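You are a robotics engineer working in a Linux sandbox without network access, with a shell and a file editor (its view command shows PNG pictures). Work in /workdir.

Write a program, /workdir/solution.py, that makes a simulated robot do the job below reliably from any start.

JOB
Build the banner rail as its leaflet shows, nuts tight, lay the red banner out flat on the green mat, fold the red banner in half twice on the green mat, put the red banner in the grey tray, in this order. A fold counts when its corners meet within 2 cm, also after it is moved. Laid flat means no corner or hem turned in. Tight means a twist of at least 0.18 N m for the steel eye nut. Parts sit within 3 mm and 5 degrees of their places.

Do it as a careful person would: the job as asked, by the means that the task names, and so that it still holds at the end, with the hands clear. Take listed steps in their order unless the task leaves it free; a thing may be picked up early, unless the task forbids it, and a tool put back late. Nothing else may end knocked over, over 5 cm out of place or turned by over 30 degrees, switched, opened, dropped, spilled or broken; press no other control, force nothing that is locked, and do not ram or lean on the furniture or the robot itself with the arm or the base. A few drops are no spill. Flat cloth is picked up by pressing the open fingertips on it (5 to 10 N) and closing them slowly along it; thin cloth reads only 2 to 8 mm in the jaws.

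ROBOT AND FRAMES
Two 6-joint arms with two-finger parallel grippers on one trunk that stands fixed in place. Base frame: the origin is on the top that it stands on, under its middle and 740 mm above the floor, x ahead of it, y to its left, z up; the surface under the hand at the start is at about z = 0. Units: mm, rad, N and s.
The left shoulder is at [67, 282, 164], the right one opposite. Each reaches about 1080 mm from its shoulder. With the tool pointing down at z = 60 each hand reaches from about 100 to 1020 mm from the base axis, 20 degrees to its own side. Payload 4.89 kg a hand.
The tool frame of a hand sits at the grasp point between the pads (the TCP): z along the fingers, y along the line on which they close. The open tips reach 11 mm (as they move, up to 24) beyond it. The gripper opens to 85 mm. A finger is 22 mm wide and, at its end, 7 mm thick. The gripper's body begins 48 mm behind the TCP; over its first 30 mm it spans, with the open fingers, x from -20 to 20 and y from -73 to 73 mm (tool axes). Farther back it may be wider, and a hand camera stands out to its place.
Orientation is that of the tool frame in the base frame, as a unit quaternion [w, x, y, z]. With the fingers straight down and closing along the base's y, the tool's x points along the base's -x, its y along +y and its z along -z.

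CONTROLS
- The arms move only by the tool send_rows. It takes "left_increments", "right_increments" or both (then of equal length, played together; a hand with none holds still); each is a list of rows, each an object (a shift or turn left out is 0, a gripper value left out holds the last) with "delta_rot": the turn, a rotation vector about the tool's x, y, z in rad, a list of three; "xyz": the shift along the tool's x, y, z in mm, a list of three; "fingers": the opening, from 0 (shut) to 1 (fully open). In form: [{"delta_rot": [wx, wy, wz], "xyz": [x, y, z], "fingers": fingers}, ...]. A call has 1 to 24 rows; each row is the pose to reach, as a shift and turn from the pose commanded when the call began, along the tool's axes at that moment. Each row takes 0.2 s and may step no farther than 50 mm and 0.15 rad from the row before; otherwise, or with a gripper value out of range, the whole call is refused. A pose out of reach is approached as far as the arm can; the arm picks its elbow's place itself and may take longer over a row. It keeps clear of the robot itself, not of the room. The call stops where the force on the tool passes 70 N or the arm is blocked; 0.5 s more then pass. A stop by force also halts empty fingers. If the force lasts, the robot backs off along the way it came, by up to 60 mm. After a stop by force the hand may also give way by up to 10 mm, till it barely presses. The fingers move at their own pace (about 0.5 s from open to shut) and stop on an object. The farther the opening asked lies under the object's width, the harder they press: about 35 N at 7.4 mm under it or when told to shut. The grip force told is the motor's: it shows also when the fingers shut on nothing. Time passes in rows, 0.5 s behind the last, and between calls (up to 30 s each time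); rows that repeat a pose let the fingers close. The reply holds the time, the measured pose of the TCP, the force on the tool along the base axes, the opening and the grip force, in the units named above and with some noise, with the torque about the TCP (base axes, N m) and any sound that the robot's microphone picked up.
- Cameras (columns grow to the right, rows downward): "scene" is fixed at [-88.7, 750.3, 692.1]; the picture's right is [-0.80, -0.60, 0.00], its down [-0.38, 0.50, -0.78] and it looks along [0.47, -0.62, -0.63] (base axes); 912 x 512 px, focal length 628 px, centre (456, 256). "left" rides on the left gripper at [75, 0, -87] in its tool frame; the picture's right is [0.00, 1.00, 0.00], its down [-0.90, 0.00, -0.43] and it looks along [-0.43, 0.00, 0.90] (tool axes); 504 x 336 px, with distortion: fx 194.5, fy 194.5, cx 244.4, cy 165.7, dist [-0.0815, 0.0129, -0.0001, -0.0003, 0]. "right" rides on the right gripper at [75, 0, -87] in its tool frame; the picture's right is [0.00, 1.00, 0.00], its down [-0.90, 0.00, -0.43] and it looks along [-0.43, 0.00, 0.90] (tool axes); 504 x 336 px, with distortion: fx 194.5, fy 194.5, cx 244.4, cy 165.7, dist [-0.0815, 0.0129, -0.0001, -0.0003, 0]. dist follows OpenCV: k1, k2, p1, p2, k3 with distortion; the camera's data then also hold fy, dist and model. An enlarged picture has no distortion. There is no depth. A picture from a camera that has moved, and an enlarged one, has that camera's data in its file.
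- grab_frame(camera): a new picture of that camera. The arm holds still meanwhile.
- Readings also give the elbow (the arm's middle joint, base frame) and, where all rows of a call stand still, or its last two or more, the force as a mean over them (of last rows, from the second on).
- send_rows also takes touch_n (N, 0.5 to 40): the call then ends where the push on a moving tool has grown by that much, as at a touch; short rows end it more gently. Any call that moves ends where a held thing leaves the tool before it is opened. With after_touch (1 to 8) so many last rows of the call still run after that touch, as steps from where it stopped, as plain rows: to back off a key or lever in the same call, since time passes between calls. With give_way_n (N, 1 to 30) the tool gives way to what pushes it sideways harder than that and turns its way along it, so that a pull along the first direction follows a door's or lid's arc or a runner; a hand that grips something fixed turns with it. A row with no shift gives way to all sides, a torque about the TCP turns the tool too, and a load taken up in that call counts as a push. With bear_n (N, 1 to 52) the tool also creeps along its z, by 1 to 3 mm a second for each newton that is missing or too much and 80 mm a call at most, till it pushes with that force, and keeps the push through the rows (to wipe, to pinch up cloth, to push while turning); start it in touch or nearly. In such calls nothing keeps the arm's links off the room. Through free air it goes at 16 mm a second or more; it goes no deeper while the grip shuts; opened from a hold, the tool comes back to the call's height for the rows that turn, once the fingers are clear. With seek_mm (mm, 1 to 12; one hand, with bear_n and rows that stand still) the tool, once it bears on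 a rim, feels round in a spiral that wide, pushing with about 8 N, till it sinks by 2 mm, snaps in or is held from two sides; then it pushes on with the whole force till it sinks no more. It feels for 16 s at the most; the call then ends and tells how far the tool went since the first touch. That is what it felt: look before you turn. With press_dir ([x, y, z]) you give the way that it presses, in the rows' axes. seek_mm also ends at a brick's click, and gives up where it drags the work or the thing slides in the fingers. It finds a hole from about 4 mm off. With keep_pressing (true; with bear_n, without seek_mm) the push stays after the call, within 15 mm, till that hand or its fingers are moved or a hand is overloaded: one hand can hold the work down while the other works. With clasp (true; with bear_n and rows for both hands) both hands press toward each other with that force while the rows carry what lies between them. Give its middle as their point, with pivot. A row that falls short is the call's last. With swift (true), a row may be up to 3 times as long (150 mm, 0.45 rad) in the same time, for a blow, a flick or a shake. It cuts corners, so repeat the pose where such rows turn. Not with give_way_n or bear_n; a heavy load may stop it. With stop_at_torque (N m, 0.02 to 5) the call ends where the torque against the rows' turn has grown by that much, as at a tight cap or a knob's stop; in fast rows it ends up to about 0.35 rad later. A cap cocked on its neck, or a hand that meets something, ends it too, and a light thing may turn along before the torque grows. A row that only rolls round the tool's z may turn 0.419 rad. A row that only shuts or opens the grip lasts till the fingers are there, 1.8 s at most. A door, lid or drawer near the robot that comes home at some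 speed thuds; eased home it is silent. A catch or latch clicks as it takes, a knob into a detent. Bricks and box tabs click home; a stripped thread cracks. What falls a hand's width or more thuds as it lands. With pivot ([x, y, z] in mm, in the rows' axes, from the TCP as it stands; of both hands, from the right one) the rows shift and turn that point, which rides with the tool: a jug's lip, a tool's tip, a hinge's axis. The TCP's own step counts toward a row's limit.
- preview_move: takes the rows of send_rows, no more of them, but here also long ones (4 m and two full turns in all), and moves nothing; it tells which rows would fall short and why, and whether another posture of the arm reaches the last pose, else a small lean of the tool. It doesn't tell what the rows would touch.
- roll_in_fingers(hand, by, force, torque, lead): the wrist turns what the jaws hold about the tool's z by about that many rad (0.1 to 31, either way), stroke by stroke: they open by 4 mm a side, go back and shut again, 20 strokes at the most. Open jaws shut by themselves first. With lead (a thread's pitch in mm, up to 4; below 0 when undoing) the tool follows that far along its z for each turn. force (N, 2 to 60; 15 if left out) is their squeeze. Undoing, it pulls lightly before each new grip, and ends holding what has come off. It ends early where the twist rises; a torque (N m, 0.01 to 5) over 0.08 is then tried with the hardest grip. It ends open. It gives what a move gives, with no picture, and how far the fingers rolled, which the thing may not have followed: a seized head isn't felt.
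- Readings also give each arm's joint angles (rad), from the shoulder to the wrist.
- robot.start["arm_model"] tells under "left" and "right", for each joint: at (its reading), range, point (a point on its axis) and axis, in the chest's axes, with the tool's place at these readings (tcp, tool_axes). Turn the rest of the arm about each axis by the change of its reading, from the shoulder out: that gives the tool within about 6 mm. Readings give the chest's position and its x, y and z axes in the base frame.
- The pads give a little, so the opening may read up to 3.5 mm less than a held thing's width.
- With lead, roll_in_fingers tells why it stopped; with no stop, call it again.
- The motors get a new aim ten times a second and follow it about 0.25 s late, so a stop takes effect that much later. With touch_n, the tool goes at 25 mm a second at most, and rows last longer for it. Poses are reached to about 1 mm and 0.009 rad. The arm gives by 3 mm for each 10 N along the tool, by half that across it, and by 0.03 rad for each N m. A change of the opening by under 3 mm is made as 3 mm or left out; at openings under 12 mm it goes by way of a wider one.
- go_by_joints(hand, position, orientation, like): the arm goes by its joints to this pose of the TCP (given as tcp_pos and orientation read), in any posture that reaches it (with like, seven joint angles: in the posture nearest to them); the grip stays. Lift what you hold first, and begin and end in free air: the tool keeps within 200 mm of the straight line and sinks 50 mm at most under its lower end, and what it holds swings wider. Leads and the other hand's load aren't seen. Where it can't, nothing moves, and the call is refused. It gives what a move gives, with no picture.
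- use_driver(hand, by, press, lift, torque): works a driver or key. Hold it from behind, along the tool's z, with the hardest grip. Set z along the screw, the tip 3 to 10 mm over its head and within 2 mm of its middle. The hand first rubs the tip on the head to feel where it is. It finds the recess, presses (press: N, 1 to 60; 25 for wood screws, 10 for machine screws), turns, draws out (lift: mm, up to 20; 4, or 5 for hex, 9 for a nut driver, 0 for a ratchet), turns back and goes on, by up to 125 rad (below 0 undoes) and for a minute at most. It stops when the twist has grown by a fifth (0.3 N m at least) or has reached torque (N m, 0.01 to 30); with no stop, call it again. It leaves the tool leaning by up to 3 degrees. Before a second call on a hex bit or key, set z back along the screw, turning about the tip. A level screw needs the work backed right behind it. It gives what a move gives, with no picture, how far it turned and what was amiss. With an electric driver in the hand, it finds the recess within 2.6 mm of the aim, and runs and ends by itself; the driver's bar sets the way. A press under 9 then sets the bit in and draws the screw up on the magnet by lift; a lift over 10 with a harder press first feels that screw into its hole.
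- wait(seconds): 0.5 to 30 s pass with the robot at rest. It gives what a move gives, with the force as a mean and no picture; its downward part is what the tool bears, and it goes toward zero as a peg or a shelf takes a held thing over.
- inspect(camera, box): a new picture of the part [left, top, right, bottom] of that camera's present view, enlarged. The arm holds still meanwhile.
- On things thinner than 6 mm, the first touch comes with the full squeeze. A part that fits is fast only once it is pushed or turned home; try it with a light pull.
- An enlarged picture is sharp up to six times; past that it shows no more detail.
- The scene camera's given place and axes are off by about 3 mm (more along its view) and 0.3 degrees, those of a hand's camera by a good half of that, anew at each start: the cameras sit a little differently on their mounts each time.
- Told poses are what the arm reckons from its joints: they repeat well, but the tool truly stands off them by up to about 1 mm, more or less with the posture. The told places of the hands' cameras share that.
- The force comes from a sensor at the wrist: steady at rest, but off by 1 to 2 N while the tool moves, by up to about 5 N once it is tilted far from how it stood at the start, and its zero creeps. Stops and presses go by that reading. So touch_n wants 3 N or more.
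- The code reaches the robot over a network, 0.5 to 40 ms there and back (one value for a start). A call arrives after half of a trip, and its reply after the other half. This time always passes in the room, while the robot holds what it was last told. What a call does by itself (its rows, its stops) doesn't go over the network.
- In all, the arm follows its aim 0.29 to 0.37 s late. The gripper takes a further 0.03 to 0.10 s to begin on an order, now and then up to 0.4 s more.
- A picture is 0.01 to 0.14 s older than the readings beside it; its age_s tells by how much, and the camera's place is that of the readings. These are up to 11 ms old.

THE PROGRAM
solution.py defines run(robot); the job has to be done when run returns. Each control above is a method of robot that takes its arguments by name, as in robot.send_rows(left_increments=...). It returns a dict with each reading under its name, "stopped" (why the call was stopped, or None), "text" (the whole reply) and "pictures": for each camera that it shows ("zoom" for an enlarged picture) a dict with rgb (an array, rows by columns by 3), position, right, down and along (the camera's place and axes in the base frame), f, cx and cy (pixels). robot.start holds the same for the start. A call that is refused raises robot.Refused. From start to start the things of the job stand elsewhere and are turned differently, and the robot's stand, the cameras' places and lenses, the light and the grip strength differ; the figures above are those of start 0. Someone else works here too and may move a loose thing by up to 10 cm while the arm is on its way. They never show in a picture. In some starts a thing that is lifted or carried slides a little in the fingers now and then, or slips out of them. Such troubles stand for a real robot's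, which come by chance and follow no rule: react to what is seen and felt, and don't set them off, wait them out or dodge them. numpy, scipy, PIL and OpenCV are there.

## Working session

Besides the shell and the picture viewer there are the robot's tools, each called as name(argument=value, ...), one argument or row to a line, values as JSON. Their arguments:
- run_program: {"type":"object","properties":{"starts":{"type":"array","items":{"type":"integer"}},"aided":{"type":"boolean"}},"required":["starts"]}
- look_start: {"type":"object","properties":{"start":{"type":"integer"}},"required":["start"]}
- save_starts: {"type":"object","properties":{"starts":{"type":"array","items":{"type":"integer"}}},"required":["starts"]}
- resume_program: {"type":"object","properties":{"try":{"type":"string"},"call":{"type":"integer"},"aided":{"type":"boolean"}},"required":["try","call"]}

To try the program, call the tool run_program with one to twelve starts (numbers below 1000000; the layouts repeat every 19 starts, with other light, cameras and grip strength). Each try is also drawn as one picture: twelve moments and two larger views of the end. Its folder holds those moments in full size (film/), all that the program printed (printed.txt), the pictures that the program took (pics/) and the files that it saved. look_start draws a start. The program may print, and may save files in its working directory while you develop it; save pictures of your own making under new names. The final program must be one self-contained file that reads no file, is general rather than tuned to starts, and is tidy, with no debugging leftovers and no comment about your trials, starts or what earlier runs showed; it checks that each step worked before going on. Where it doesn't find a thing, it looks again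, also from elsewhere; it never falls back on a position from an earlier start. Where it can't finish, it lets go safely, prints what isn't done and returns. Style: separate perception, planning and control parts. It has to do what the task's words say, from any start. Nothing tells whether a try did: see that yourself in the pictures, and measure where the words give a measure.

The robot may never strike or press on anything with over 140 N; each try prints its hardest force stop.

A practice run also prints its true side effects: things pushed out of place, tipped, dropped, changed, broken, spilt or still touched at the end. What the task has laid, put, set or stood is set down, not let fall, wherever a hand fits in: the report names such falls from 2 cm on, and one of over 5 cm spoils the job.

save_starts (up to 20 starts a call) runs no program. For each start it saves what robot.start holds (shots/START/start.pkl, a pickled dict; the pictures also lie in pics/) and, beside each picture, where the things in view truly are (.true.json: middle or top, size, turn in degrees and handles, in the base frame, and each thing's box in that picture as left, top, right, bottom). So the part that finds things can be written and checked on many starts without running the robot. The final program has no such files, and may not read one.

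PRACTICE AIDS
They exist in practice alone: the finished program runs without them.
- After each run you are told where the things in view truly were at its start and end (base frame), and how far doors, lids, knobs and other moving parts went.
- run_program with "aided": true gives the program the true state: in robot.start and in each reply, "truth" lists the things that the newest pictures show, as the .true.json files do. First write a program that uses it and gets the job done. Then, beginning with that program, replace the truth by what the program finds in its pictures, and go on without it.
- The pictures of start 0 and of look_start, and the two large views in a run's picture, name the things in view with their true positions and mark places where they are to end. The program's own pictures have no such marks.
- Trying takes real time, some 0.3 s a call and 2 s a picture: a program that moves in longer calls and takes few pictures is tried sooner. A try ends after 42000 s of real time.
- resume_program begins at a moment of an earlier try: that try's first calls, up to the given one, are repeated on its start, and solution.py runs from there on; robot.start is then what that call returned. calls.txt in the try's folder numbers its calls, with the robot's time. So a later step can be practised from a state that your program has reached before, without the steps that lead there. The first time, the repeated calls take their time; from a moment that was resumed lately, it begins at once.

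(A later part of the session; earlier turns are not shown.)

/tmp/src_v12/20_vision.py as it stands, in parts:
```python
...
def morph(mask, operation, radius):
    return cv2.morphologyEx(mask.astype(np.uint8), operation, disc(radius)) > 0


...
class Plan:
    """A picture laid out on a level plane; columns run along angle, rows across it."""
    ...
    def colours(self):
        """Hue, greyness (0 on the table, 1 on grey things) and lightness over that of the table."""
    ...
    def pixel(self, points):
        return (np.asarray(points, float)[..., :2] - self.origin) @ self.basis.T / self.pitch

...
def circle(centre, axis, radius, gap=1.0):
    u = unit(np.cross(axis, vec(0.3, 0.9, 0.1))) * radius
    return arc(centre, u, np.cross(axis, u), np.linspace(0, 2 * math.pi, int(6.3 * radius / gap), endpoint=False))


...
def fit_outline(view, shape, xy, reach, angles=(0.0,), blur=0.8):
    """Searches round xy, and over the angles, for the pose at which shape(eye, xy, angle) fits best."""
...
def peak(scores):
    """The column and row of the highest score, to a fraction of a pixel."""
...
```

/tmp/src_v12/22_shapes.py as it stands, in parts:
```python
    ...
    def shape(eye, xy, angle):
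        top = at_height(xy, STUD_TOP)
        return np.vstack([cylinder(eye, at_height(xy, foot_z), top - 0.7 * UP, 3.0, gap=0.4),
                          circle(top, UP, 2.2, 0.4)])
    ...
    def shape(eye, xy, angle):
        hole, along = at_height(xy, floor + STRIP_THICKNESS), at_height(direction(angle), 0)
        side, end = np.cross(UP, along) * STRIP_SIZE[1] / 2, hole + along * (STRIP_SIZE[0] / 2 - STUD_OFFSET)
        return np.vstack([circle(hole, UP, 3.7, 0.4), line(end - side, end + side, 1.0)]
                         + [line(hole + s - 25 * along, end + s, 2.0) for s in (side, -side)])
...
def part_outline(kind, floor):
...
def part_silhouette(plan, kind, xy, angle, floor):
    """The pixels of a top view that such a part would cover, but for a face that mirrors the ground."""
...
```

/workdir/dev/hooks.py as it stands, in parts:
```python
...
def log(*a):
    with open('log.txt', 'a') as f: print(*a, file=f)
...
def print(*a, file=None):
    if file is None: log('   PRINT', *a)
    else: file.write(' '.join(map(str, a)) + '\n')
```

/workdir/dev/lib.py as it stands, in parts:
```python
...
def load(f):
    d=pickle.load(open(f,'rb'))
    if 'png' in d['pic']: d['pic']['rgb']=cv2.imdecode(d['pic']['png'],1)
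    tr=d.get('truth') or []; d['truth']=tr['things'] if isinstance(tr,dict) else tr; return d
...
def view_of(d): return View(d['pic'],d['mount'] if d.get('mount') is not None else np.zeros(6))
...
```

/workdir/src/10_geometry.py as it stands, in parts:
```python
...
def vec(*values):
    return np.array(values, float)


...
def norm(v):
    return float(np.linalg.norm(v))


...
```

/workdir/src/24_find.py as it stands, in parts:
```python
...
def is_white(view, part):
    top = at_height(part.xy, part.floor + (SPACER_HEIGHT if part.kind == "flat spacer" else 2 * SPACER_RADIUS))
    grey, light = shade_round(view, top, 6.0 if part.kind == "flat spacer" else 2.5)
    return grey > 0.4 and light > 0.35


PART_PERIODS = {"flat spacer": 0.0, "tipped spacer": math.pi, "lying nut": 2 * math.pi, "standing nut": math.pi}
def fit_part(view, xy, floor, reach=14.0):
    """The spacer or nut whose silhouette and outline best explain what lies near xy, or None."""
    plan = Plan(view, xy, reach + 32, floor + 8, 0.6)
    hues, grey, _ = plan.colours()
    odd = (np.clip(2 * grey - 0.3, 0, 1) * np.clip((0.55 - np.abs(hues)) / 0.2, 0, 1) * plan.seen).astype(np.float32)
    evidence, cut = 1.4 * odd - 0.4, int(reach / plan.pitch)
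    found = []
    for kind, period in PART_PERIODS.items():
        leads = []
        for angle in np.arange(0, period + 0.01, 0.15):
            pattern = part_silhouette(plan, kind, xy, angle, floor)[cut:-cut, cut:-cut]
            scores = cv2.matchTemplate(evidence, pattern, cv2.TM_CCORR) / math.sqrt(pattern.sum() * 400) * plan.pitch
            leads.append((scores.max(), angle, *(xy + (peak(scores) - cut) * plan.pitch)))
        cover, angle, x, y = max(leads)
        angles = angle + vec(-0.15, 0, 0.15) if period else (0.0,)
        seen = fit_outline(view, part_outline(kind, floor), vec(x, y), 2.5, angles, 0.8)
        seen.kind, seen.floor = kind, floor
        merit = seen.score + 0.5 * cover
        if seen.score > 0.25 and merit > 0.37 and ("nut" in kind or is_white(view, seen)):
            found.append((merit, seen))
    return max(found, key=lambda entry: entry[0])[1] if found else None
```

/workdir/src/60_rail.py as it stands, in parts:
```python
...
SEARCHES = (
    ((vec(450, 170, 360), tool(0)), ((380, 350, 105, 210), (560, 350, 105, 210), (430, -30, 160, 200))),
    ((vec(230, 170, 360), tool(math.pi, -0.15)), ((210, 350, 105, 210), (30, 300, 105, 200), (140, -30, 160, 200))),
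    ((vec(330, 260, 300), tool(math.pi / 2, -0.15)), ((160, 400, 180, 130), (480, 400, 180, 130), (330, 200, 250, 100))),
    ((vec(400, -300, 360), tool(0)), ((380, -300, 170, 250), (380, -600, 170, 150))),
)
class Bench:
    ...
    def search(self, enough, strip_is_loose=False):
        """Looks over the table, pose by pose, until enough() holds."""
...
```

View /workdir/view/a.png

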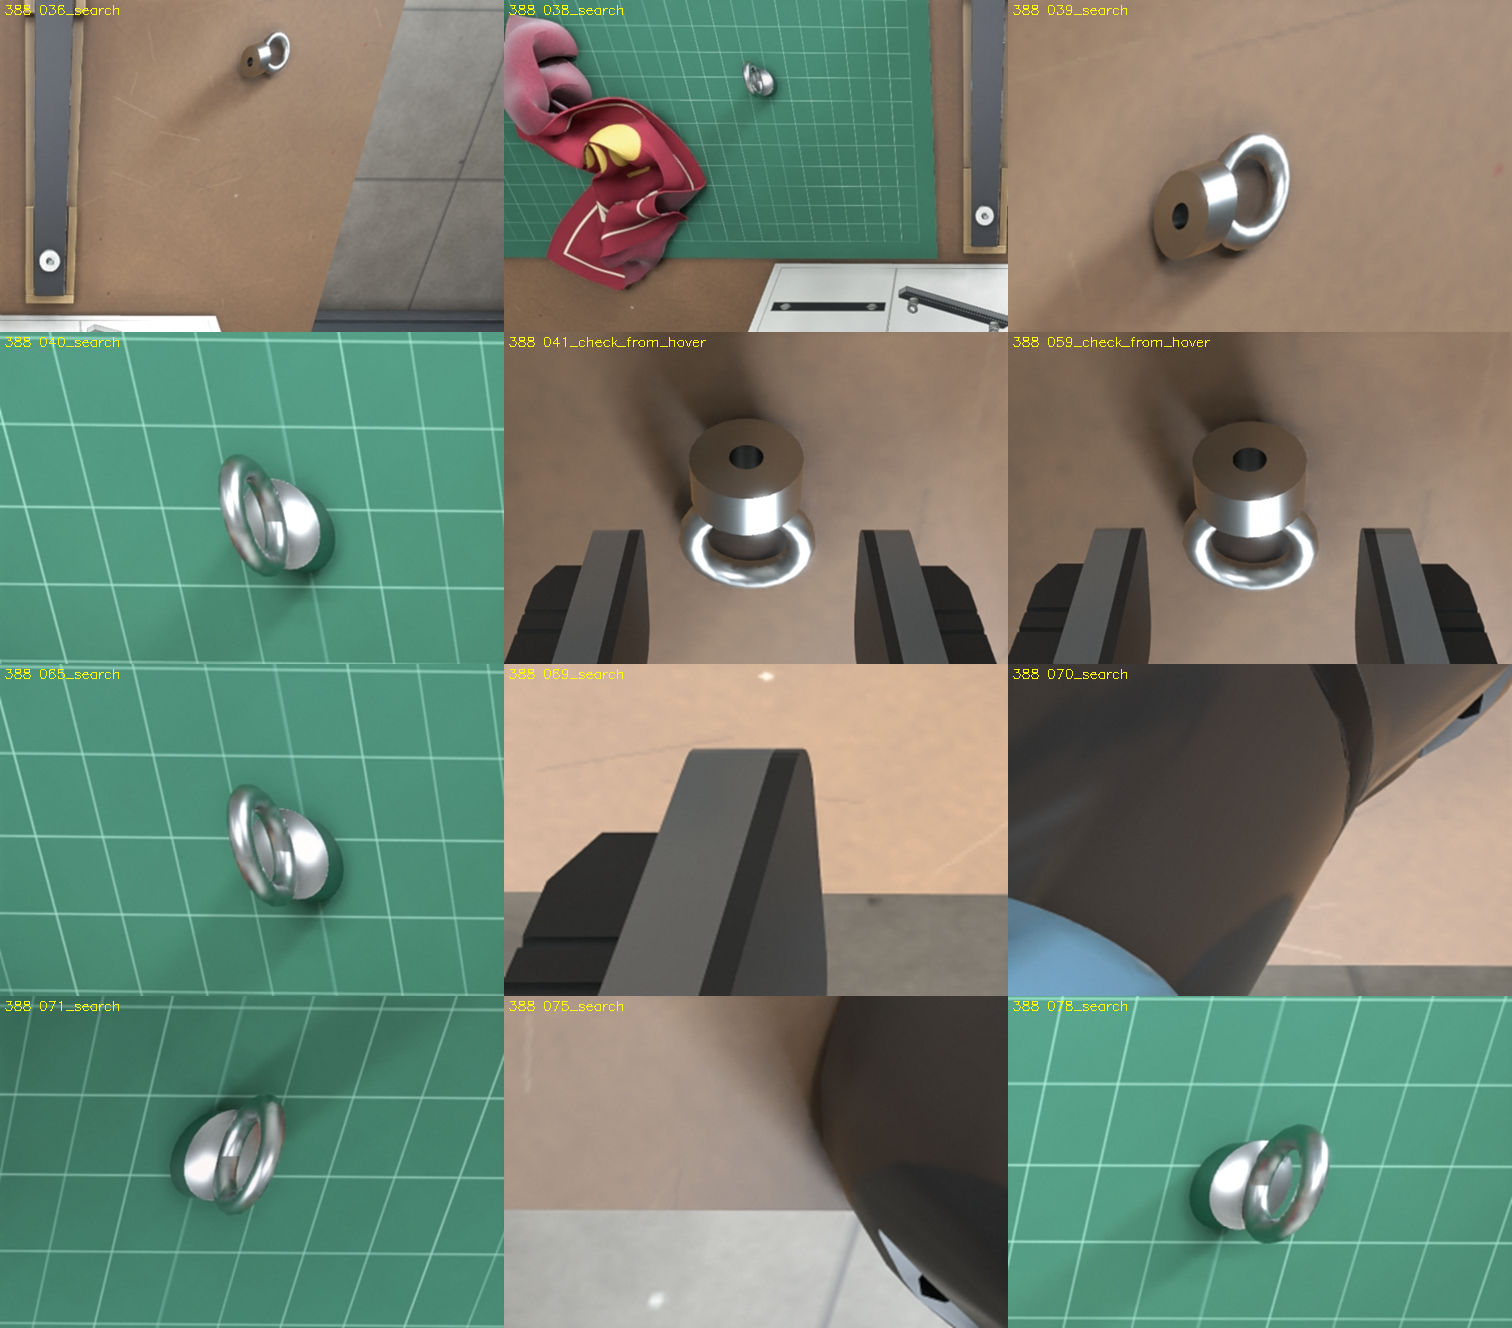

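```bash
cd /workdir && cat > dev/fp.py <<'EOF'
exec(open('/workdir/dev/lib.py').read())
import re
from multiprocessing import Pool
def cands(view, xy, floor, reach=14.0):
    plan = Plan(view, xy, reach + 32, floor + 8, 0.6)
    hues, grey, _ = plan.colours()
    odd = (np.clip(2 * grey - 0.3, 0, 1) * np.clip((0.55 - np.abs(hues)) / 0.2, 0, 1) * plan.seen).astype(np.float32)
    evidence, cut = 1.4 * odd - 0.4, int(reach / plan.pitch)
    found = []
    for kind, period in PART_PERIODS.items():
        leads = []
        for angle in np.arange(0, period + 0.01, 0.15):
            pattern = part_silhouette(plan, kind, xy, angle, floor)[cut:-cut, cut:-cut]
            scores = cv2.matchTemplate(evidence, pattern, cv2.TM_CCORR) / math.sqrt(pattern.sum() * 400) * plan.pitch
            leads.append((scores.max(), angle, *(xy + (peak(scores) - cut) * plan.pitch)))
        cover, angle, x, y = max(leads)
        angles = angle + vec(-0.15, 0, 0.15) if period else (0.0,)
        seen = fit_outline(view, part_outline(kind, floor), vec(x, y), 2.5, angles, 0.8)
        seen.kind, seen.floor = kind, floor
        found.append((kind, seen.score, float(cover), "nut" in kind or is_white(view, seen), seen.xy, seen.angle))
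    return found
def kind_of(t):
    h=t['foot_top_z'][1]-t['foot_top_z'][0]
    if 'nut' in t['name']: return 'standing nut' if h>35 else 'lying nut'
    return 'flat spacer' if h<13 else 'tipped spacer'
def one(f):
    d=load(f); v=view_of(d); h,w=v.rgb.shape[:2]
    P=d['pic']; ray=np.array(P['along'])+np.array(P['right'])*(w/2-P['cx'])/P['f']+np.array(P['down'])*(h/2-P['cy'])/P['f']
    e=np.array(P['position']); xy=(e+ray*(10-e[2])/ray[2])[:2]
    T=[t for t in d['truth'] if ('nut' in t['name'] or 'spacer' in t['name']) and t['foot_top_z'][0]<8 and norm(np.array(t['centre'][:2])-xy)<22]
    t=min(T,key=lambda t:norm(np.array(t['centre'][:2])-xy)) if T else None
    if t and 'hover' in f: xy=np.array(t['centre'][:2])+vec(1,-1)
    floor=3.0 if (t and t['foot_top_z'][0]>1.5) else 0.0
    return f,xy,floor,t and (kind_of(t),t['centre'],t['yaw']),cands(v,xy,floor)
def files():
    F=[]
    for R in sorted(glob.glob('runs/0[3-9]*_start*')):
        if not os.path.exists(R+'/log.txt'): continue
        L=open(R+'/log.txt').read().split('\n')
        for a,b in zip(L,L[1:]):
            m=re.search(r'pic (\d+_\w+)',a)
            if m and '= fit_part' in b and os.path.exists(R+'/'+m[1]+'.pkl'): F.append(R+'/'+m[1]+'.pkl')
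    return F
if __name__=='__main__':
    F=files(); print(len(F)); t=time.time()
    with Pool(2) as p: out=p.map(one,F,8)
    pickle.dump(out,open('/tmp/fp.pkl','wb')); print(time.time()-t)
EOF
OMP_NUM_THREADS=1 OPENBLAS_NUM_THREADS=1 timeout 570 python dev/fp.py; grep -n "def colours" -B2 -A22 src/20_vision.py; grep -n "def fit_outline" -A40 src/20_vision.py
```

```text
1265
106-        self.seen = view.shows(pixels)
107-
108:    def colours(self):
109-        """Hue, greyness (0 on the table, 1 on grey things) and lightness over that of the table."""
110-        rgb = cv2.GaussianBlur(self.rgb, (0, 0), 0.7)
111-        hues, warm, light = hue(rgb), warmth(rgb), lightness(rgb)
112-        table = self.seen & (np.abs(hues) < 0.2) & (np.abs(warm - TABLE_WARMTH) < 0.2)
113-        if table.sum() < 200:
114-            return hues, (TABLE_WARMTH - warm) / WARMTH_SPAN, light - np.median(light)
115-        return (hues - np.median(hues[table]), (np.median(warm[table]) - warm) / WARMTH_SPAN,
116-                light - np.median(light[table]))
117-
118-    def point(self, pixels):
119-        return self.origin + (np.asarray(pixels, float) * self.pitch) @ self.basis
120-
121-    def pixel(self, points):
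122-        return (np.asarray(points, float)[..., :2] - self.origin) @ self.basis.T / self.pitch
123-
124-    def cast(self, points):
125-        """The pixels at which points above or below the plane appear."""
126-        rays = np.asarray(points, float) - self.view.eye
127-        ground = self.view.eye + rays * (self.z - self.view.eye[2]) / rays[..., 2:]
128-        return np.round(self.pixel(ground)).astype(np.int32)
129-
130-
180:def fit_outline(view, shape, xy, reach, angles=(0.0,), blur=0.8):
181-    """Searches round xy, and over the angles, for the pose at which shape(eye, xy, angle) fits best."""
182-    ticks = np.arange(-reach, reach + 0.01, 1.3 * blur)
183-    shifts = np.stack(np.meshgrid(ticks, ticks), -1).reshape(-1, 2)
184-    leads = []
185-    for angle in angles:
186-        scores = outline_score(view, shape(view.eye, xy, angle)[::2], blur, shifts)
187-        leads.append((scores.max(), *(xy + shifts[scores.argmax()]), angle))
188-    free = 3 if len(angles) > 1 else 2
189-    best = None
190-    for lead in sorted(leads, reverse=True)[:3]:
191-        pose = np.array(lead[1:])
192-        for width in (blur, 0.25):
193-            def misfit(change):
194-                x, y, angle = pose + np.pad(change, (0, 3 - free))
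195-                return -outline_score(view, shape(view.eye, vec(x, y), angle), width)[0]
196-            steps = np.vstack([np.zeros(free), np.diag(vec(1, 1, 0.07)[:free] * width)])
197-            found = optimize.minimize(misfit, steps[0], method="Nelder-Mead",
198-                                      options={"initial_simplex": steps, "xatol": 0.02, "fatol": 1e-3, "maxfev": 70})
199-            pose[:free] += found.x
200-        if best is None or -found.fun > best.score:
201-            best = Sighting(pose[:2], pose[2], -found.fun)
202-    return best
203-
204-
205-def peak(scores):
206-    """The column and row of the highest score, to a fraction of a pixel."""
207-    row, column = np.unravel_index(scores[1:-1, 1:-1].argmax(), np.array(scores.shape) - 2)
208-    place = []
209-    for first, (a, b, c) in ((column, scores[row + 1, column:column + 3]), (row, scores[row:row + 3, column + 1])):
210-        place.append(first + 1 + np.clip((a - c) / (2 * min(a - 2 * b + c, -1e-9)), -1, 1))
211-    return np.array(place)
212-
213-
214-def calibrate_mount(pictures, spot):
215-    """The camera mount error that makes pictures of one patterned spot agree, and their disagreement."""
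216-    def pattern(view, half):
217-        grey = np.log(Plan(view, spot, half, spot[2], 0.2).rgb.astype(np.float32).sum(2) + 30)
218-        return cv2.GaussianBlur(grey, (0, 0), 1.5) - cv2.GaussianBlur(grey, (0, 0), 6)
219-
220-    def misfit(values):
```

```bash
cd /workdir && OMP_NUM_THREADS=1 OPENBLAS_NUM_THREADS=1 python dev/fp.py > /tmp/fp.out 2>&1; cat /tmp/fp.out
```

```text
1265
550.0950870513916
```

```bash
cd /workdir && cat > dev/fq.py <<'EOF'
exec(open('/workdir/dev/lib.py').read())
D=pickle.load(open('/tmp/fp.pkl','rb'))
def decide(c,s0,m0,w=0.5):
    ok=[(s+w*cv,k,xy,an) for k,s,cv,wh,xy,an in c if s>s0 and s+w*cv>m0 and wh]
    return max(ok,key=lambda e:e[0]) if ok else None
for s0,m0 in ((0.25,0.37),(0.25,0.33),(0.25,0.3),(0.25,0.25),(0.2,0.25),(0.3,0.25)):
    miss=wrong=fa=0
    for f,xy,fl,t,c in D:
        r=decide(c,s0,m0)
        if t: miss+=r is None; wrong+=bool(r and r[1]!=t[0])
        else: fa+=r is not None
    print(s0,m0,'pos',sum(bool(d[3]) for d in D),'miss',miss,'wrong',wrong,'| neg',sum(not d[3] for d in D),'fa',fa)
print('weak positives')
for f,xy,fl,t,c in D:
    if t:
        k,s,cv,wh,p,an=[e for e in c if e[0]==t[0]][0]
        if s+0.5*cv<0.40 or s<0.3 or not wh: print(f[5:-4],t[0],'s%.2f c%.2f m%.2f'%(s,cv,s+.5*cv),wh,'d%.0f'%norm(p-t[1][:2]),'| others',*['%.2f/%.2f'%(e[1],e[2]) for e in c if e[0]!=k and e[3]])
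print('strong negatives')
for f,xy,fl,t,c in D:
    if not t:
        b=max([e for e in c if e[3]],key=lambda e:e[1])
        if b[1]>0.24: print(f[5:-4],np.round(xy),b[0],'s%.2f c%.2f m%.2f'%(b[1],b[2],b[1]+.5*b[2]))
EOF
python dev/fq.py | cut -c1-150 | head -120
```

```text
0.25 0.37 pos 878 miss 12 wrong 20 | neg 387 fa 27
0.25 0.33 pos 878 miss 12 wrong 20 | neg 387 fa 27
0.25 0.3 pos 878 miss 12 wrong 20 | neg 387 fa 27
0.25 0.25 pos 878 miss 12 wrong 20 | neg 387 fa 27
0.2 0.25 pos 878 miss 2 wrong 20 | neg 387 fa 45
0.3 0.25 pos 878 miss 14 wrong 22 | neg 387 fa 19
weak positives
036_start98/008_search lying nut s0.28 c0.62 m0.59 True d2 | others 0.31/0.42
036_start98/029_search lying nut s0.26 c0.63 m0.58 True d4 | others 0.31/0.48
036_start99/048_search standing nut s0.26 c0.45 m0.48 True d8 | others 0.41/0.77
036_start99/049_check_from_hover standing nut s0.18 c-0.01 m0.18 True d1 | others 0.38/0.10
036_start99/058_search standing nut s0.20 c0.45 m0.42 True d5 | others 0.18/0.63 0.41/0.77
036_start99/059_check_from_hover standing nut s0.20 c-0.01 m0.19 True d3 | others 0.40/0.09
036_start99/069_search standing nut s0.19 c0.45 m0.41 True d5 | others 0.40/0.77
036_start99/070_check_from_hover standing nut s0.19 c0.01 m0.19 True d1 | others 0.39/0.12
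036_start99/079_search standing nut s0.27 c0.45 m0.49 True d8 | others 0.42/0.78
036_start99/080_check_from_hover standing nut s0.21 c0.02 m0.22 True d3 | others 0.40/0.13
036_start99/090_search standing nut s0.23 c0.45 m0.46 True d7 | others 0.41/0.77
036_start99/091_check_from_hover standing nut s0.21 c-0.01 m0.20 True d4 | others 0.39/0.10
036_start99/100_search standing nut s0.26 c0.45 m0.48 True d8 | others 0.41/0.77
036_start99/101_check_from_hover standing nut s0.18 c-0.02 m0.17 True d0 | others 0.39/0.08
036_start99/110_search standing nut s0.24 c0.46 m0.47 True d7 | others 0.41/0.78
036_start99/111_check_from_hover standing nut s0.18 c-0.01 m0.18 True d1 | others 0.40/0.10
036_start99/120_search standing nut s0.19 c0.45 m0.42 True d5 | others 0.41/0.78
036_start99/121_check_from_hover standing nut s0.20 c0.03 m0.22 True d3 | others 0.39/0.14
058_start304/007_search lying nut s0.30 c0.98 m0.79 True d4 | others 0.11/0.53
058_start309/043_search standing nut s0.19 c0.58 m0.48 True d8 | others 0.42/0.71 0.44/0.97
058_start309/044_check_from_hover standing nut s0.19 c0.69 m0.53 True d15 | others 0.24/0.84 0.26/0.81 0.39/1.12
063_start318/062_search standing nut s0.11 c1.00 m0.61 True d16 | others 0.15/1.00
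063_start318/078_search standing nut s0.11 c1.00 m0.61 True d15 | others 0.15/1.01
088_start380/049_search standing nut s0.16 c0.52 m0.42 True d8 | others 0.37/0.78
088_start380/051_check_from_hover standing nut s0.21 c0.37 m0.39 True d9 | others 0.28/0.33
088_start383/008_search lying nut s0.29 c0.74 m0.66 True d5 | others 0.34/0.50
089_start388/040_search standing nut s0.20 c0.95 m0.68 True d6 | others 0.20/0.72
089_start388/041_check_from_hover lying nut s0.24 c0.36 m0.42 True d5 | others 0.19/0.29
089_start388/046_search standing nut s0.22 c0.95 m0.69 True d7 | others 0.20/0.71
089_start388/047_check_from_hover lying nut s0.24 c0.36 m0.42 True d5 | others 0.20/0.30
089_start388/052_search standing nut s0.22 c0.95 m0.69 True d6 | others 0.21/0.72
089_start388/053_check_from_hover lying nut s0.24 c0.31 m0.39 True d4 | others 0.18/0.25
089_start388/058_search standing nut s0.21 c0.95 m0.69 True d7 | others 0.22/0.71
089_start388/065_search standing nut s0.21 c0.96 m0.69 True d6 | others 0.21/0.72
089_start388/071_search standing nut s0.23 c0.98 m0.72 True d5 | others 0.23/0.76
089_start388/078_search standing nut s0.23 c0.83 m0.65 True d4 | others 0.24/0.70
strong negatives
036_start113/071_check_from_hover [370. 117.] standing nut s0.53 c0.87 m0.96
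036_start113/072_check_from_hover [353. 124.] standing nut s0.24 c-0.44 m0.02
062_start315/031_search [322. 387.] lying nut s0.37 c0.88 m0.81
062_start315/032_search [371. 406.] flat spacer s0.67 c0.82 m1.08
062_start315/033_search [445. 420.] lying nut s0.44 c0.73 m0.81
062_start315/038_search [221. 424.] flat spacer s0.64 c0.63 m0.95
062_start317/050_search [-64. 172.] standing nut s0.26 c0.99 m0.76
062_start317/064_search [-63. 169.] standing nut s0.26 c1.02 m0.77
062_start317/078_search [-63. 172.] standing nut s0.26 c1.03 m0.78
062_start317/092_search [-62. 169.] standing nut s0.26 c1.02 m0.77
062_start317/106_search [-62. 171.] standing nut s0.27 c1.03 m0.78
062_start317/120_search [-63. 169.] standing nut s0.26 c1.02 m0.77
062_start317/134_search [-63. 170.] standing nut s0.26 c1.02 m0.77
062_start317/148_search [-61. 171.] standing nut s0.26 c1.01 m0.76
062_start319/051_search [-50. 169.] standing nut s0.25 c0.92 m0.70
062_start319/066_search [-50. 171.] standing nut s0.24 c0.91 m0.70
062_start319/073_search [477. 401.] lying nut s0.46 c0.87 m0.89
062_start319/074_search [268. 399.] flat spacer s0.71 c0.79 m1.10
062_start319/075_search [298. 429.] flat spacer s0.69 c0.82 m1.10
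062_start319/076_search [381. 445.] lying nut s0.44 c1.11 m1.00
062_start319/080_search [-50. 170.] standing nut s0.25 c0.91 m0.71
063_start313/051_search [473. 376.] lying nut s0.43 c0.85 m0.85
063_start313/052_search [334. 408.] flat spacer s0.72 c0.85 m1.15
063_start313/053_search [384. 450.] lying nut s0.49 c1.20 m1.09
063_start313/057_search [230. 433.] flat spacer s0.72 c0.83 m1.14
063_start325/031_search [482. 399.] lying nut s0.43 c0.91 m0.89
063_start325/032_search [325. 451.] lying nut s0.45 c0.86 m0.87
063_start325/033_search [594. 458.] flat spacer s0.71 c0.99 m1.21
063_start325/037_search [240. 399.] flat spacer s0.72 c0.77 m1.11
088_start378/040_check_from_hover [370. 120.] flat spacer s0.70 c0.89 m1.14
089_start384/034_check_from_hover [240.  71.] standing nut s0.66 c0.60 m0.96
```

```bash
cd /workdir && cat > dev/fw.py <<'EOF'
exec(open('/workdir/dev/lib.py').read())
from multiprocessing import Pool
D=pickle.load(open('/tmp/fp.pkl','rb'))
def one(e):
    f,xy,fl,t,c=e; v=view_of(load(f)); out=[]; t0=time.time()
    for k,s,cv,wh,p,an in c:
        if 'nut' not in k: continue
        r=fit_outline(v,part_outline(k,fl),p,9,an+np.arange(-0.6,0.61,0.15),0.8)
        out.append((k,r.score,cv,True,r.xy,r.angle))
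    return e,out,time.time()-t0
def best(c): return max([e for e in c if e[3]],key=lambda e:e[1]+.5*e[2])
if __name__=='__main__':
    pos=[e for e in D if e[3] and (best(e[4])[1]<0.36 or best(e[4])[0]!=e[3][0]) and not ('036_start99' in e[0] and int(e[0].split('/')[-1][:3])>60)]
    neg=[e for e in D if not e[3] and best(e[4])[1]<0.3][::3]
    with Pool(2) as p: R=p.map(one,pos+neg,2)
    pickle.dump(R,open('/tmp/fw.pkl','wb'))
    for e,out,dt in R:
        if e[3]: print(e[0][5:-4],e[3][0],e[3][2],'| narrow',*['%s %.2f/%.2f'%(k[:2],s,cv) for k,s,cv,wh,p,an in e[4] if wh],'| wide',*['%s %.2f d%.0f a%.0f'%(k[:2],s,norm(p-e[3][1][:2]),math.degrees(an)) for k,s,cv,wh,p,an in out])
    N=sorted([(max(o[1] for o in out),e[0][5:-4],np.round(e[1])) for e,out,dt in R if not e[3]],key=lambda x:-x[0])
    print(len(N),*N[:8],sep='\n'); print('t',np.mean([r[2] for r in R]))
EOF
OMP_NUM_THREADS=1 OPENBLAS_NUM_THREADS=1 python dev/fw.py | cut -c1-190
```

```text
036_start100/048_check_from_hover lying nut 87.0 | narrow fl 0.23/0.78 ti 0.28/0.79 ly 0.35/1.10 st 0.30/0.68 | wide ly 0.35 d5 a176 st 0.29 d20 a-2
036_start106/007_search lying nut 74.0 | narrow ly 0.35/0.94 st 0.27/0.47 | wide ly 0.41 d4 a345 st 0.32 d4 a132
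036_start106/039_check_from_hover lying nut 86.0 | narrow fl 0.18/0.35 ly 0.35/0.49 st 0.22/0.21 | wide ly 0.35 d2 a-2 st 0.21 d5 a121
036_start112/037_check_from_hover lying nut 91.0 | narrow fl 0.25/0.33 ly 0.35/0.49 st 0.23/0.22 | wide ly 0.35 d2 a-2 st 0.22 d3 a80
036_start98/008_search lying nut 20.0 | narrow ly 0.28/0.62 st 0.31/0.42 | wide ly 0.27 d5 a241 st 0.33 d6 a150
036_start98/029_search lying nut 20.0 | narrow ly 0.26/0.63 st 0.31/0.48 | wide ly 0.26 d3 a254 st 0.32 d6 a47
036_start98/049_check_from_hover lying nut 20.0 | narrow ly 0.34/1.02 st 0.14/0.60 | wide ly 0.34 d3 a287 st 0.18 d18 a109
036_start99/048_search standing nut -144.0 | narrow ly 0.41/0.77 st 0.26/0.45 | wide ly 0.41 d5 a124 st 0.32 d5 a85
036_start99/049_check_from_hover standing nut -144.0 | narrow ly 0.38/0.10 st 0.18/-0.01 | wide ly 0.38 d2 a124 st 0.19 d4 a113
036_start99/058_search standing nut -144.0 | narrow ti 0.18/0.63 ly 0.41/0.77 st 0.20/0.45 | wide ly 0.41 d5 a125 st 0.32 d4 a98
036_start99/059_check_from_hover standing nut -144.0 | narrow ly 0.40/0.09 st 0.20/-0.01 | wide ly 0.40 d2 a124 st 0.20 d4 a117
058_start300/035_check_from_hover lying nut -94.0 | narrow ti 0.25/0.81 ly 0.34/1.16 st 0.28/0.72 | wide ly 0.33 d6 a178 st 0.30 d20 a181
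058_start303/034_check_from_hover lying nut -32.0 | narrow fl 0.21/0.78 ti 0.30/0.76 ly 0.35/1.04 st 0.19/0.64 | wide ly 0.35 d4 a238 st 0.22 d18 a60
058_start303/038_check_from_hover lying nut -87.0 | narrow ti 0.26/0.79 ly 0.35/1.10 st 0.22/0.66 | wide ly 0.35 d5 a182 st 0.23 d20 a183
058_start304/007_search lying nut 29.0 | narrow ly 0.30/0.98 st 0.11/0.53 | wide ly 0.31 d3 a280 st 0.35 d5 a117
058_start307/030_search lying nut 20.0 | narrow ly 0.34/0.79 st 0.32/0.51 | wide ly 0.35 d4 a284 st 0.35 d7 a49
058_start307/065_search lying nut 20.0 | narrow ly 0.35/0.85 st 0.31/0.53 | wide ly 0.35 d5 a283 st 0.34 d7 a50
058_start307/083_search lying nut 20.0 | narrow ly 0.34/0.80 st 0.32/0.53 | wide ly 0.35 d4 a284 st 0.32 d6 a140
058_start307/110_search lying nut 20.0 | narrow ly 0.35/0.83 st 0.30/0.53 | wide ly 0.35 d5 a283 st 0.32 d5 a115
058_start309/043_search standing nut 112.0 | narrow ti 0.42/0.71 ly 0.44/0.97 st 0.19/0.58 | wide ly 0.44 d2 a204 st 0.31 d6 a43
058_start309/044_check_from_hover standing nut 112.0 | narrow fl 0.24/0.84 ti 0.26/0.81 ly 0.39/1.12 st 0.19/0.69 | wide ly 0.39 d3 a204 st 0.24 d18 a24
058_start311/036_check_from_hover lying nut -91.0 | narrow fl 0.20/0.83 ti 0.26/0.81 ly 0.34/1.16 st 0.25/0.70 | wide ly 0.34 d3 a178 st 0.24 d19 a174
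058_start311/040_check_from_hover lying nut -86.0 | narrow ti 0.25/0.81 ly 0.34/1.16 st 0.22/0.71 | wide ly 0.34 d4 a185 st 0.25 d19 a4
062_start318/007_search lying nut 172.0 | narrow ly 0.35/0.83 st 0.21/0.56 | wide ly 0.35 d3 a82 st 0.23 d5 a209
062_start318/031_search lying nut 172.0 | narrow ly 0.36/0.83 st 0.21/0.57 | wide ly 0.36 d4 a82 st 0.23 d5 a209
062_start318/048_search lying nut 172.0 | narrow ly 0.36/0.83 st 0.20/0.58 | wide ly 0.36 d4 a82 st 0.22 d5 a209
062_start318/064_search lying nut 172.0 | narrow ly 0.35/0.83 st 0.20/0.57 | wide ly 0.35 d4 a82 st 0.23 d5 a209
062_start318/081_search lying nut 172.0 | narrow ly 0.35/0.84 st 0.21/0.57 | wide ly 0.35 d4 a82 st 0.24 d5 a209
062_start318/098_search lying nut 172.0 | narrow ly 0.35/0.82 st 0.21/0.57 | wide ly 0.35 d4 a82 st 0.21 d1 a173
062_start318/114_search lying nut 172.0 | narrow ly 0.36/0.84 st 0.20/0.57 | wide ly 0.36 d4 a82 st 0.23 d5 a209
062_start318/131_search lying nut 172.0 | narrow ly 0.35/0.83 st 0.20/0.57 | wide ly 0.35 d4 a82 st 0.23 d5 a209
062_start318/148_search lying nut 172.0 | narrow ly 0.36/0.84 st 0.21/0.58 | wide ly 0.36 d4 a82 st 0.23 d5 a209
062_start318/164_search lying nut 172.0 | narrow ly 0.36/0.83 st 0.20/0.57 | wide ly 0.36 d4 a82 st 0.23 d5 a209
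062_start318/180_search lying nut 172.0 | narrow ly 0.36/0.83 st 0.20/0.57 | wide ly 0.36 d4 a82 st 0.23 d5 a209
062_start318/196_search lying nut 172.0 | narrow ly 0.35/0.84 st 0.20/0.57 | wide ly 0.35 d4 a82 st 0.23 d5 a208
062_start323/007_search lying nut 29.0 | narrow ly 0.35/1.04 st 0.11/0.58 | wide ly 0.35 d6 a300 st 0.15 d17 a128
062_start323/032_search lying nut 29.0 | narrow ly 0.36/1.03 st 0.11/0.57 | wide ly 0.36 d5 a300 st 0.33 d6 a123
062_start323/044_search lying nut 29.0 | narrow ly 0.36/1.01 st 0.11/0.54 | wide ly 0.36 d5 a300 st 0.33 d3 a121
063_start318/007_search lying nut 172.0 | narrow ly 0.35/0.83 st 0.20/0.57 | wide ly 0.35 d3 a82 st 0.23 d5 a209
063_start318/046_search lying nut 172.0 | narrow ly 0.35/0.83 st 0.20/0.58 | wide ly 0.35 d5 a82 st 0.23 d5 a210
063_start318/062_search standing nut 142.0 | narrow ly 0.15/1.00 st 0.11/1.00 | wide ly 0.19 d17 a308 st 0.15 d18 a39
063_start318/078_search standing nut 142.0 | narrow ly 0.15/1.01 st 0.11/1.00 | wide ly 0.18 d17 a307 st 0.15 d18 a38
082_start2007/035_check_from_hover lying nut -7.0 | narrow ti 0.23/0.65 ly 0.33/0.94 st 0.18/0.50 | wide ly 0.34 d4 a262 st 0.21 d18 a94
088_start379/037_check_from_hover lying nut -89.0 | narrow ti 0.25/0.79 ly 0.36/1.11 st 0.29/0.67 | wide ly 0.36 d5 a182 st 0.29 d19 a1
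088_start380/007_search lying nut 29.0 | narrow ly 0.33/0.98 st 0.11/0.55 | wide ly 0.33 d4 a301 st 0.33 d6 a123
088_start380/049_search standing nut 153.0 | narrow ly 0.37/0.78 st 0.16/0.52 | wide ly 0.37 d3 a58 st 0.27 d5 a72
088_start380/051_check_from_hover standing nut 153.0 | narrow ly 0.28/0.33 st 0.21/0.37 | wide ly 0.28 d2 a60 st 0.21 d9 a170
088_start383/008_search lying nut 20.0 | narrow ly 0.29/0.74 st 0.34/0.50 | wide ly 0.29 d5 a248 st 0.34 d4 a149
089_start386/039_check_from_hover lying nut -87.0 | narrow ti 0.26/0.79 ly 0.34/1.07 st 0.27/0.63 | wide ly 0.30 d2 a213 st 0.26 d21 a-5
089_start387/038_check_from_hover lying nut -87.0 | narrow fl 0.21/0.84 ti 0.27/0.83 ly 0.36/1.17 st 0.25/0.71 | wide ly 0.36 d3 a184 st 0.25 d19 a-3
089_start388/040_search standing nut 180.0 | narrow ly 0.20/0.72 st 0.20/0.95 | wide ly 0.21 d9 a251 st 0.44 d2 a2
089_start388/041_check_from_hover lying nut -162.0 | narrow ly 0.24/0.36 st 0.19/0.29 | wide ly 0.48 d4 a109 st 0.20 d3 a70
089_start388/046_search standing nut 180.0 | narrow ly 0.20/0.71 st 0.22/0.95 | wide ly 0.21 d9 a251 st 0.34 d3 a13
089_start388/047_check_from_hover lying nut -162.0 | narrow ly 0.24/0.36 st 0.20/0.30 | wide ly 0.49 d4 a109 st 0.20 d4 a70
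089_start388/052_search standing nut 180.0 | narrow ly 0.21/0.72 st 0.22/0.95 | wide ly 0.22 d9 a251 st 0.33 d2 a33
089_start388/053_check_from_hover lying nut -162.0 | narrow ly 0.24/0.31 st 0.18/0.25 | wide ly 0.48 d4 a109 st 0.20 d3 a70
089_start388/058_search standing nut 180.0 | narrow ly 0.22/0.71 st 0.21/0.95 | wide ly 0.20 d9 a244 st 0.33 d2 a34
089_start388/065_search standing nut 180.0 | narrow ly 0.21/0.72 st 0.21/0.96 | wide ly 0.21 d9 a251 st 0.43 d2 a1
089_start388/071_search standing nut 180.0 | narrow ly 0.23/0.76 st 0.23/0.98 | wide ly 0.23 d2 a265 st 0.48 d1 a-0
089_start388/078_search standing nut 180.0 | narrow ly 0.24/0.70 st 0.23/0.83 | wide ly 0.23 d3 a96 st 0.54 d2 a180
089_start390/053_check_from_hover lying nut -99.0 | narrow ti 0.25/0.82 ly 0.35/1.12 st 0.17/0.69 | wide ly 0.34 d3 a172 st 0.18 d17 a179
123
(np.float64(0.28340907598140247), '062_start323/051_search', array([-57., 173.]))
(np.float64(0.2627197389686002), '089_start394/053_search', array([-56., 100.]))
(np.float64(0.2550208221436921), '063_start318/070_search', array([-64., 171.]))
(np.float64(0.25364768522050923), '062_start318/053_search', array([ 392., -129.]))
(np.float64(0.25351738880129693), '062_start319/080_search', array([-50., 170.]))
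(np.float64(0.25283827397100567), '062_start318/179_search', array([271., 202.]))
(np.float64(0.25104954131353785), '062_start318/086_search', array([ 392., -127.]))
(np.float64(0.25104771591180625), '062_start318/119_search', array([ 392., -129.]))
t 0.6643327902192655
```

```bash
cd /workdir && python - <<'EOF'
p='src/24_find.py'; s=open(p).read()
a=s.index('    found = []\n    for kind, period in PART_PERIODS')
s=s[:a]+'''    leads = []
    for kind, period in PART_PERIODS.items():
        matches = []
        for angle in np.arange(0, period + 0.01, 0.15):
            pattern = part_silhouette(plan, kind, xy, angle, floor)[cut:-cut, cut:-cut]
            scores = cv2.matchTemplate(evidence, pattern, cv2.TM_CCORR) / math.sqrt(pattern.sum() * 400) * plan.pitch
            matches.append((scores.max(), angle, *(xy + (peak(scores) - cut) * plan.pitch)))
        leads.append((kind, *max(matches)))
    # Steel mirrors the ground, which can lead the silhouette astray; the outline is then sought more widely.
    for slack, turns, least in ((2.5, 1, 0.25), (9.0, 4, 0.3)):
        found = []
        for kind, cover, angle, x, y in leads:
            angles = angle + 0.15 * np.arange(-turns, turns + 1) if PART_PERIODS[kind] else (0.0,)
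            seen = fit_outline(view, part_outline(kind, floor), vec(x, y), slack, angles, 0.8)
            seen.kind, seen.floor = kind, floor
            merit = seen.score + 0.5 * cover
            if seen.score > least and merit > 0.37 and ("nut" in kind or is_white(view, seen)):
                found.append((merit, seen))
        if found:
            return max(found, key=lambda entry: entry[0])[1]
    return None
'''
old=open(p).read(); print(repr(old[old.index('    return max(found, key=lambda entry: entry[0])[1] if found'):][:300]))
open(p,'w').write(s)
EOF
cat > dev/cv.py <<'EOF'
exec(open('/workdir/dev/lib.py').read())
R=sys.argv[1]; names=sys.argv[2:]
areas=[a for p,A in SEARCHES for a in A]
ims=[]; cover=None
for n,(x,y,dx,dy) in zip(names,areas):
    v=view_of(load(glob.glob(R+'/%s_*.pkl'%n)[0]))
    P=Plan(v,vec(300,0),vec(450,760),6.0,2.0); hues,grey,_=Plan(v,vec(300,0),vec(450,760),6.0,2.0).colours()
    box=(np.abs(P.xy-vec(x,y))<vec(dx,dy)+25).all(-1)&P.seen
    ground=morph(box&((hues<-0.4)|((np.abs(hues)<0.25)&(np.abs(grey)<0.3))),cv2.MORPH_OPEN,2)
    g=morph(morph(ground,cv2.MORPH_CLOSE,8),cv2.MORPH_ERODE,8)
    cover=g.astype(int) if cover is None else cover+g
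    pic=P.rgb.astype(float)*box[...,None] if not ims else np.where((box&ground)[...,None]|((pic.sum(-1)==0)&box)[...,None],P.rgb,pic); ims.append(1)
a=pic[...,::-1].astype(np.uint8); b=np.dstack([np.clip(cover*90,0,255)]*3).astype(np.uint8)
for im in (a,b):
    for x in range(-100,701,100):
        for y in range(-700,701,100): cv2.circle(im,tuple(int(t) for t in P.pixel(vec(x,y))),1+2*(x==0 or y==0),(0,0,255),-1)
cv2.imwrite('view/a.png',cv2.resize(np.hstack([a,b]),None,fx=1.3,fy=1.3))
EOF
python dev/cv.py runs/089_start393 036 037 038 040 041 042 045 046 047 048 049; grep -n "class View" -A45 src/20_vision.py
```

```text
'    return max(found, key=lambda entry: entry[0])[1] if found else None\n'
46:class View:
47-    """A picture with its camera; mount corrects the told camera pose (shift, turn; camera axes)."""
48-
49-    def __init__(self, picture, mount=np.zeros(6)):
50-        self.picture = picture
51-        self.rgb = np.asarray(picture["rgb"])[:, :, :3]
52-        told = np.array([picture["right"], picture["down"], picture["along"]], float).T
53-        self.eye = np.array(picture["position"], float) + told @ mount[:3]
54-        self.axes = told @ turn(mount[3:])
55-        self.focal = vec(picture["f"], picture.get("fy", picture["f"]))
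56-        self.centre = vec(picture["cx"], picture["cy"]) - 0.5
57-        self.radial = np.array(picture.get("dist", [0, 0]), float)[:2]
58-        self.tensors = {}
59-
60-    def project(self, points):
61-        local = (np.asarray(points, float) - self.eye) @ self.axes
62-        xy = local[..., :2] / np.maximum(local[..., 2:], 1.0)
63-        r2 = np.minimum((xy ** 2).sum(-1, keepdims=True), 9.0)
64-        return xy * (1 + self.radial[0] * r2 + self.radial[1] * r2 ** 2) * self.focal + self.centre
65-
66-    def scale(self, point):
67-        """Pixels to a millimetre at this point."""
68-        return self.focal[0] / max(1.0, (np.asarray(point, float) - self.eye) @ self.axes[:, 2])
69-
70-    def shows(self, pixels, past_fingers=False):
71-        """Which pixels lie in the picture, and as a rule above the hand's own fingers."""
72-        height, width = self.rgb.shape[:2]
73-        bottom = height - 1 if past_fingers else min(height - 1, self.centre[1] + FINGER_LINE * self.focal[1])
74-        return (pixels[..., 0] >= 1) & (pixels[..., 0] <= width - 2) & (pixels[..., 1] >= 1) & (pixels[..., 1] <= bottom - 1)
75-
76-    def edge_strength(self, pixels, normals, blur):
77-        """How clearly (0 to 1) the picture has an edge across the normals at these pixels."""
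78-        blur = round(blur, 1)
79-        if blur not in self.tensors:
80-            image = np.log(self.rgb.astype(np.float32) + 25.0)
81-            gx, gy = (ndimage.gaussian_filter(image, (blur, blur, 0), order=order) * (2.5 * blur)
82-                      for order in ((0, 1, 0), (1, 0, 0)))
83-            self.tensors[blur] = [(a * b).mean(2) for a, b in ((gx, gx), (gx, gy), (gy, gy))]
84-        where = [pixels[..., 1], pixels[..., 0]]
85-        xx, xy, yy = (ndimage.map_coordinates(t, where, order=1) for t in self.tensors[blur])
86-        nx, ny = normals[..., 0], normals[..., 1]
87-        over = np.maximum(xx * nx * nx + 2 * xy * nx * ny + yy * ny * ny, 0)
88-        strength = np.maximum(np.sqrt(over) - np.sqrt(np.maximum(xx + yy - over, 0)), 0)
89-        return strength / (strength + 0.15)
90-
91-
```

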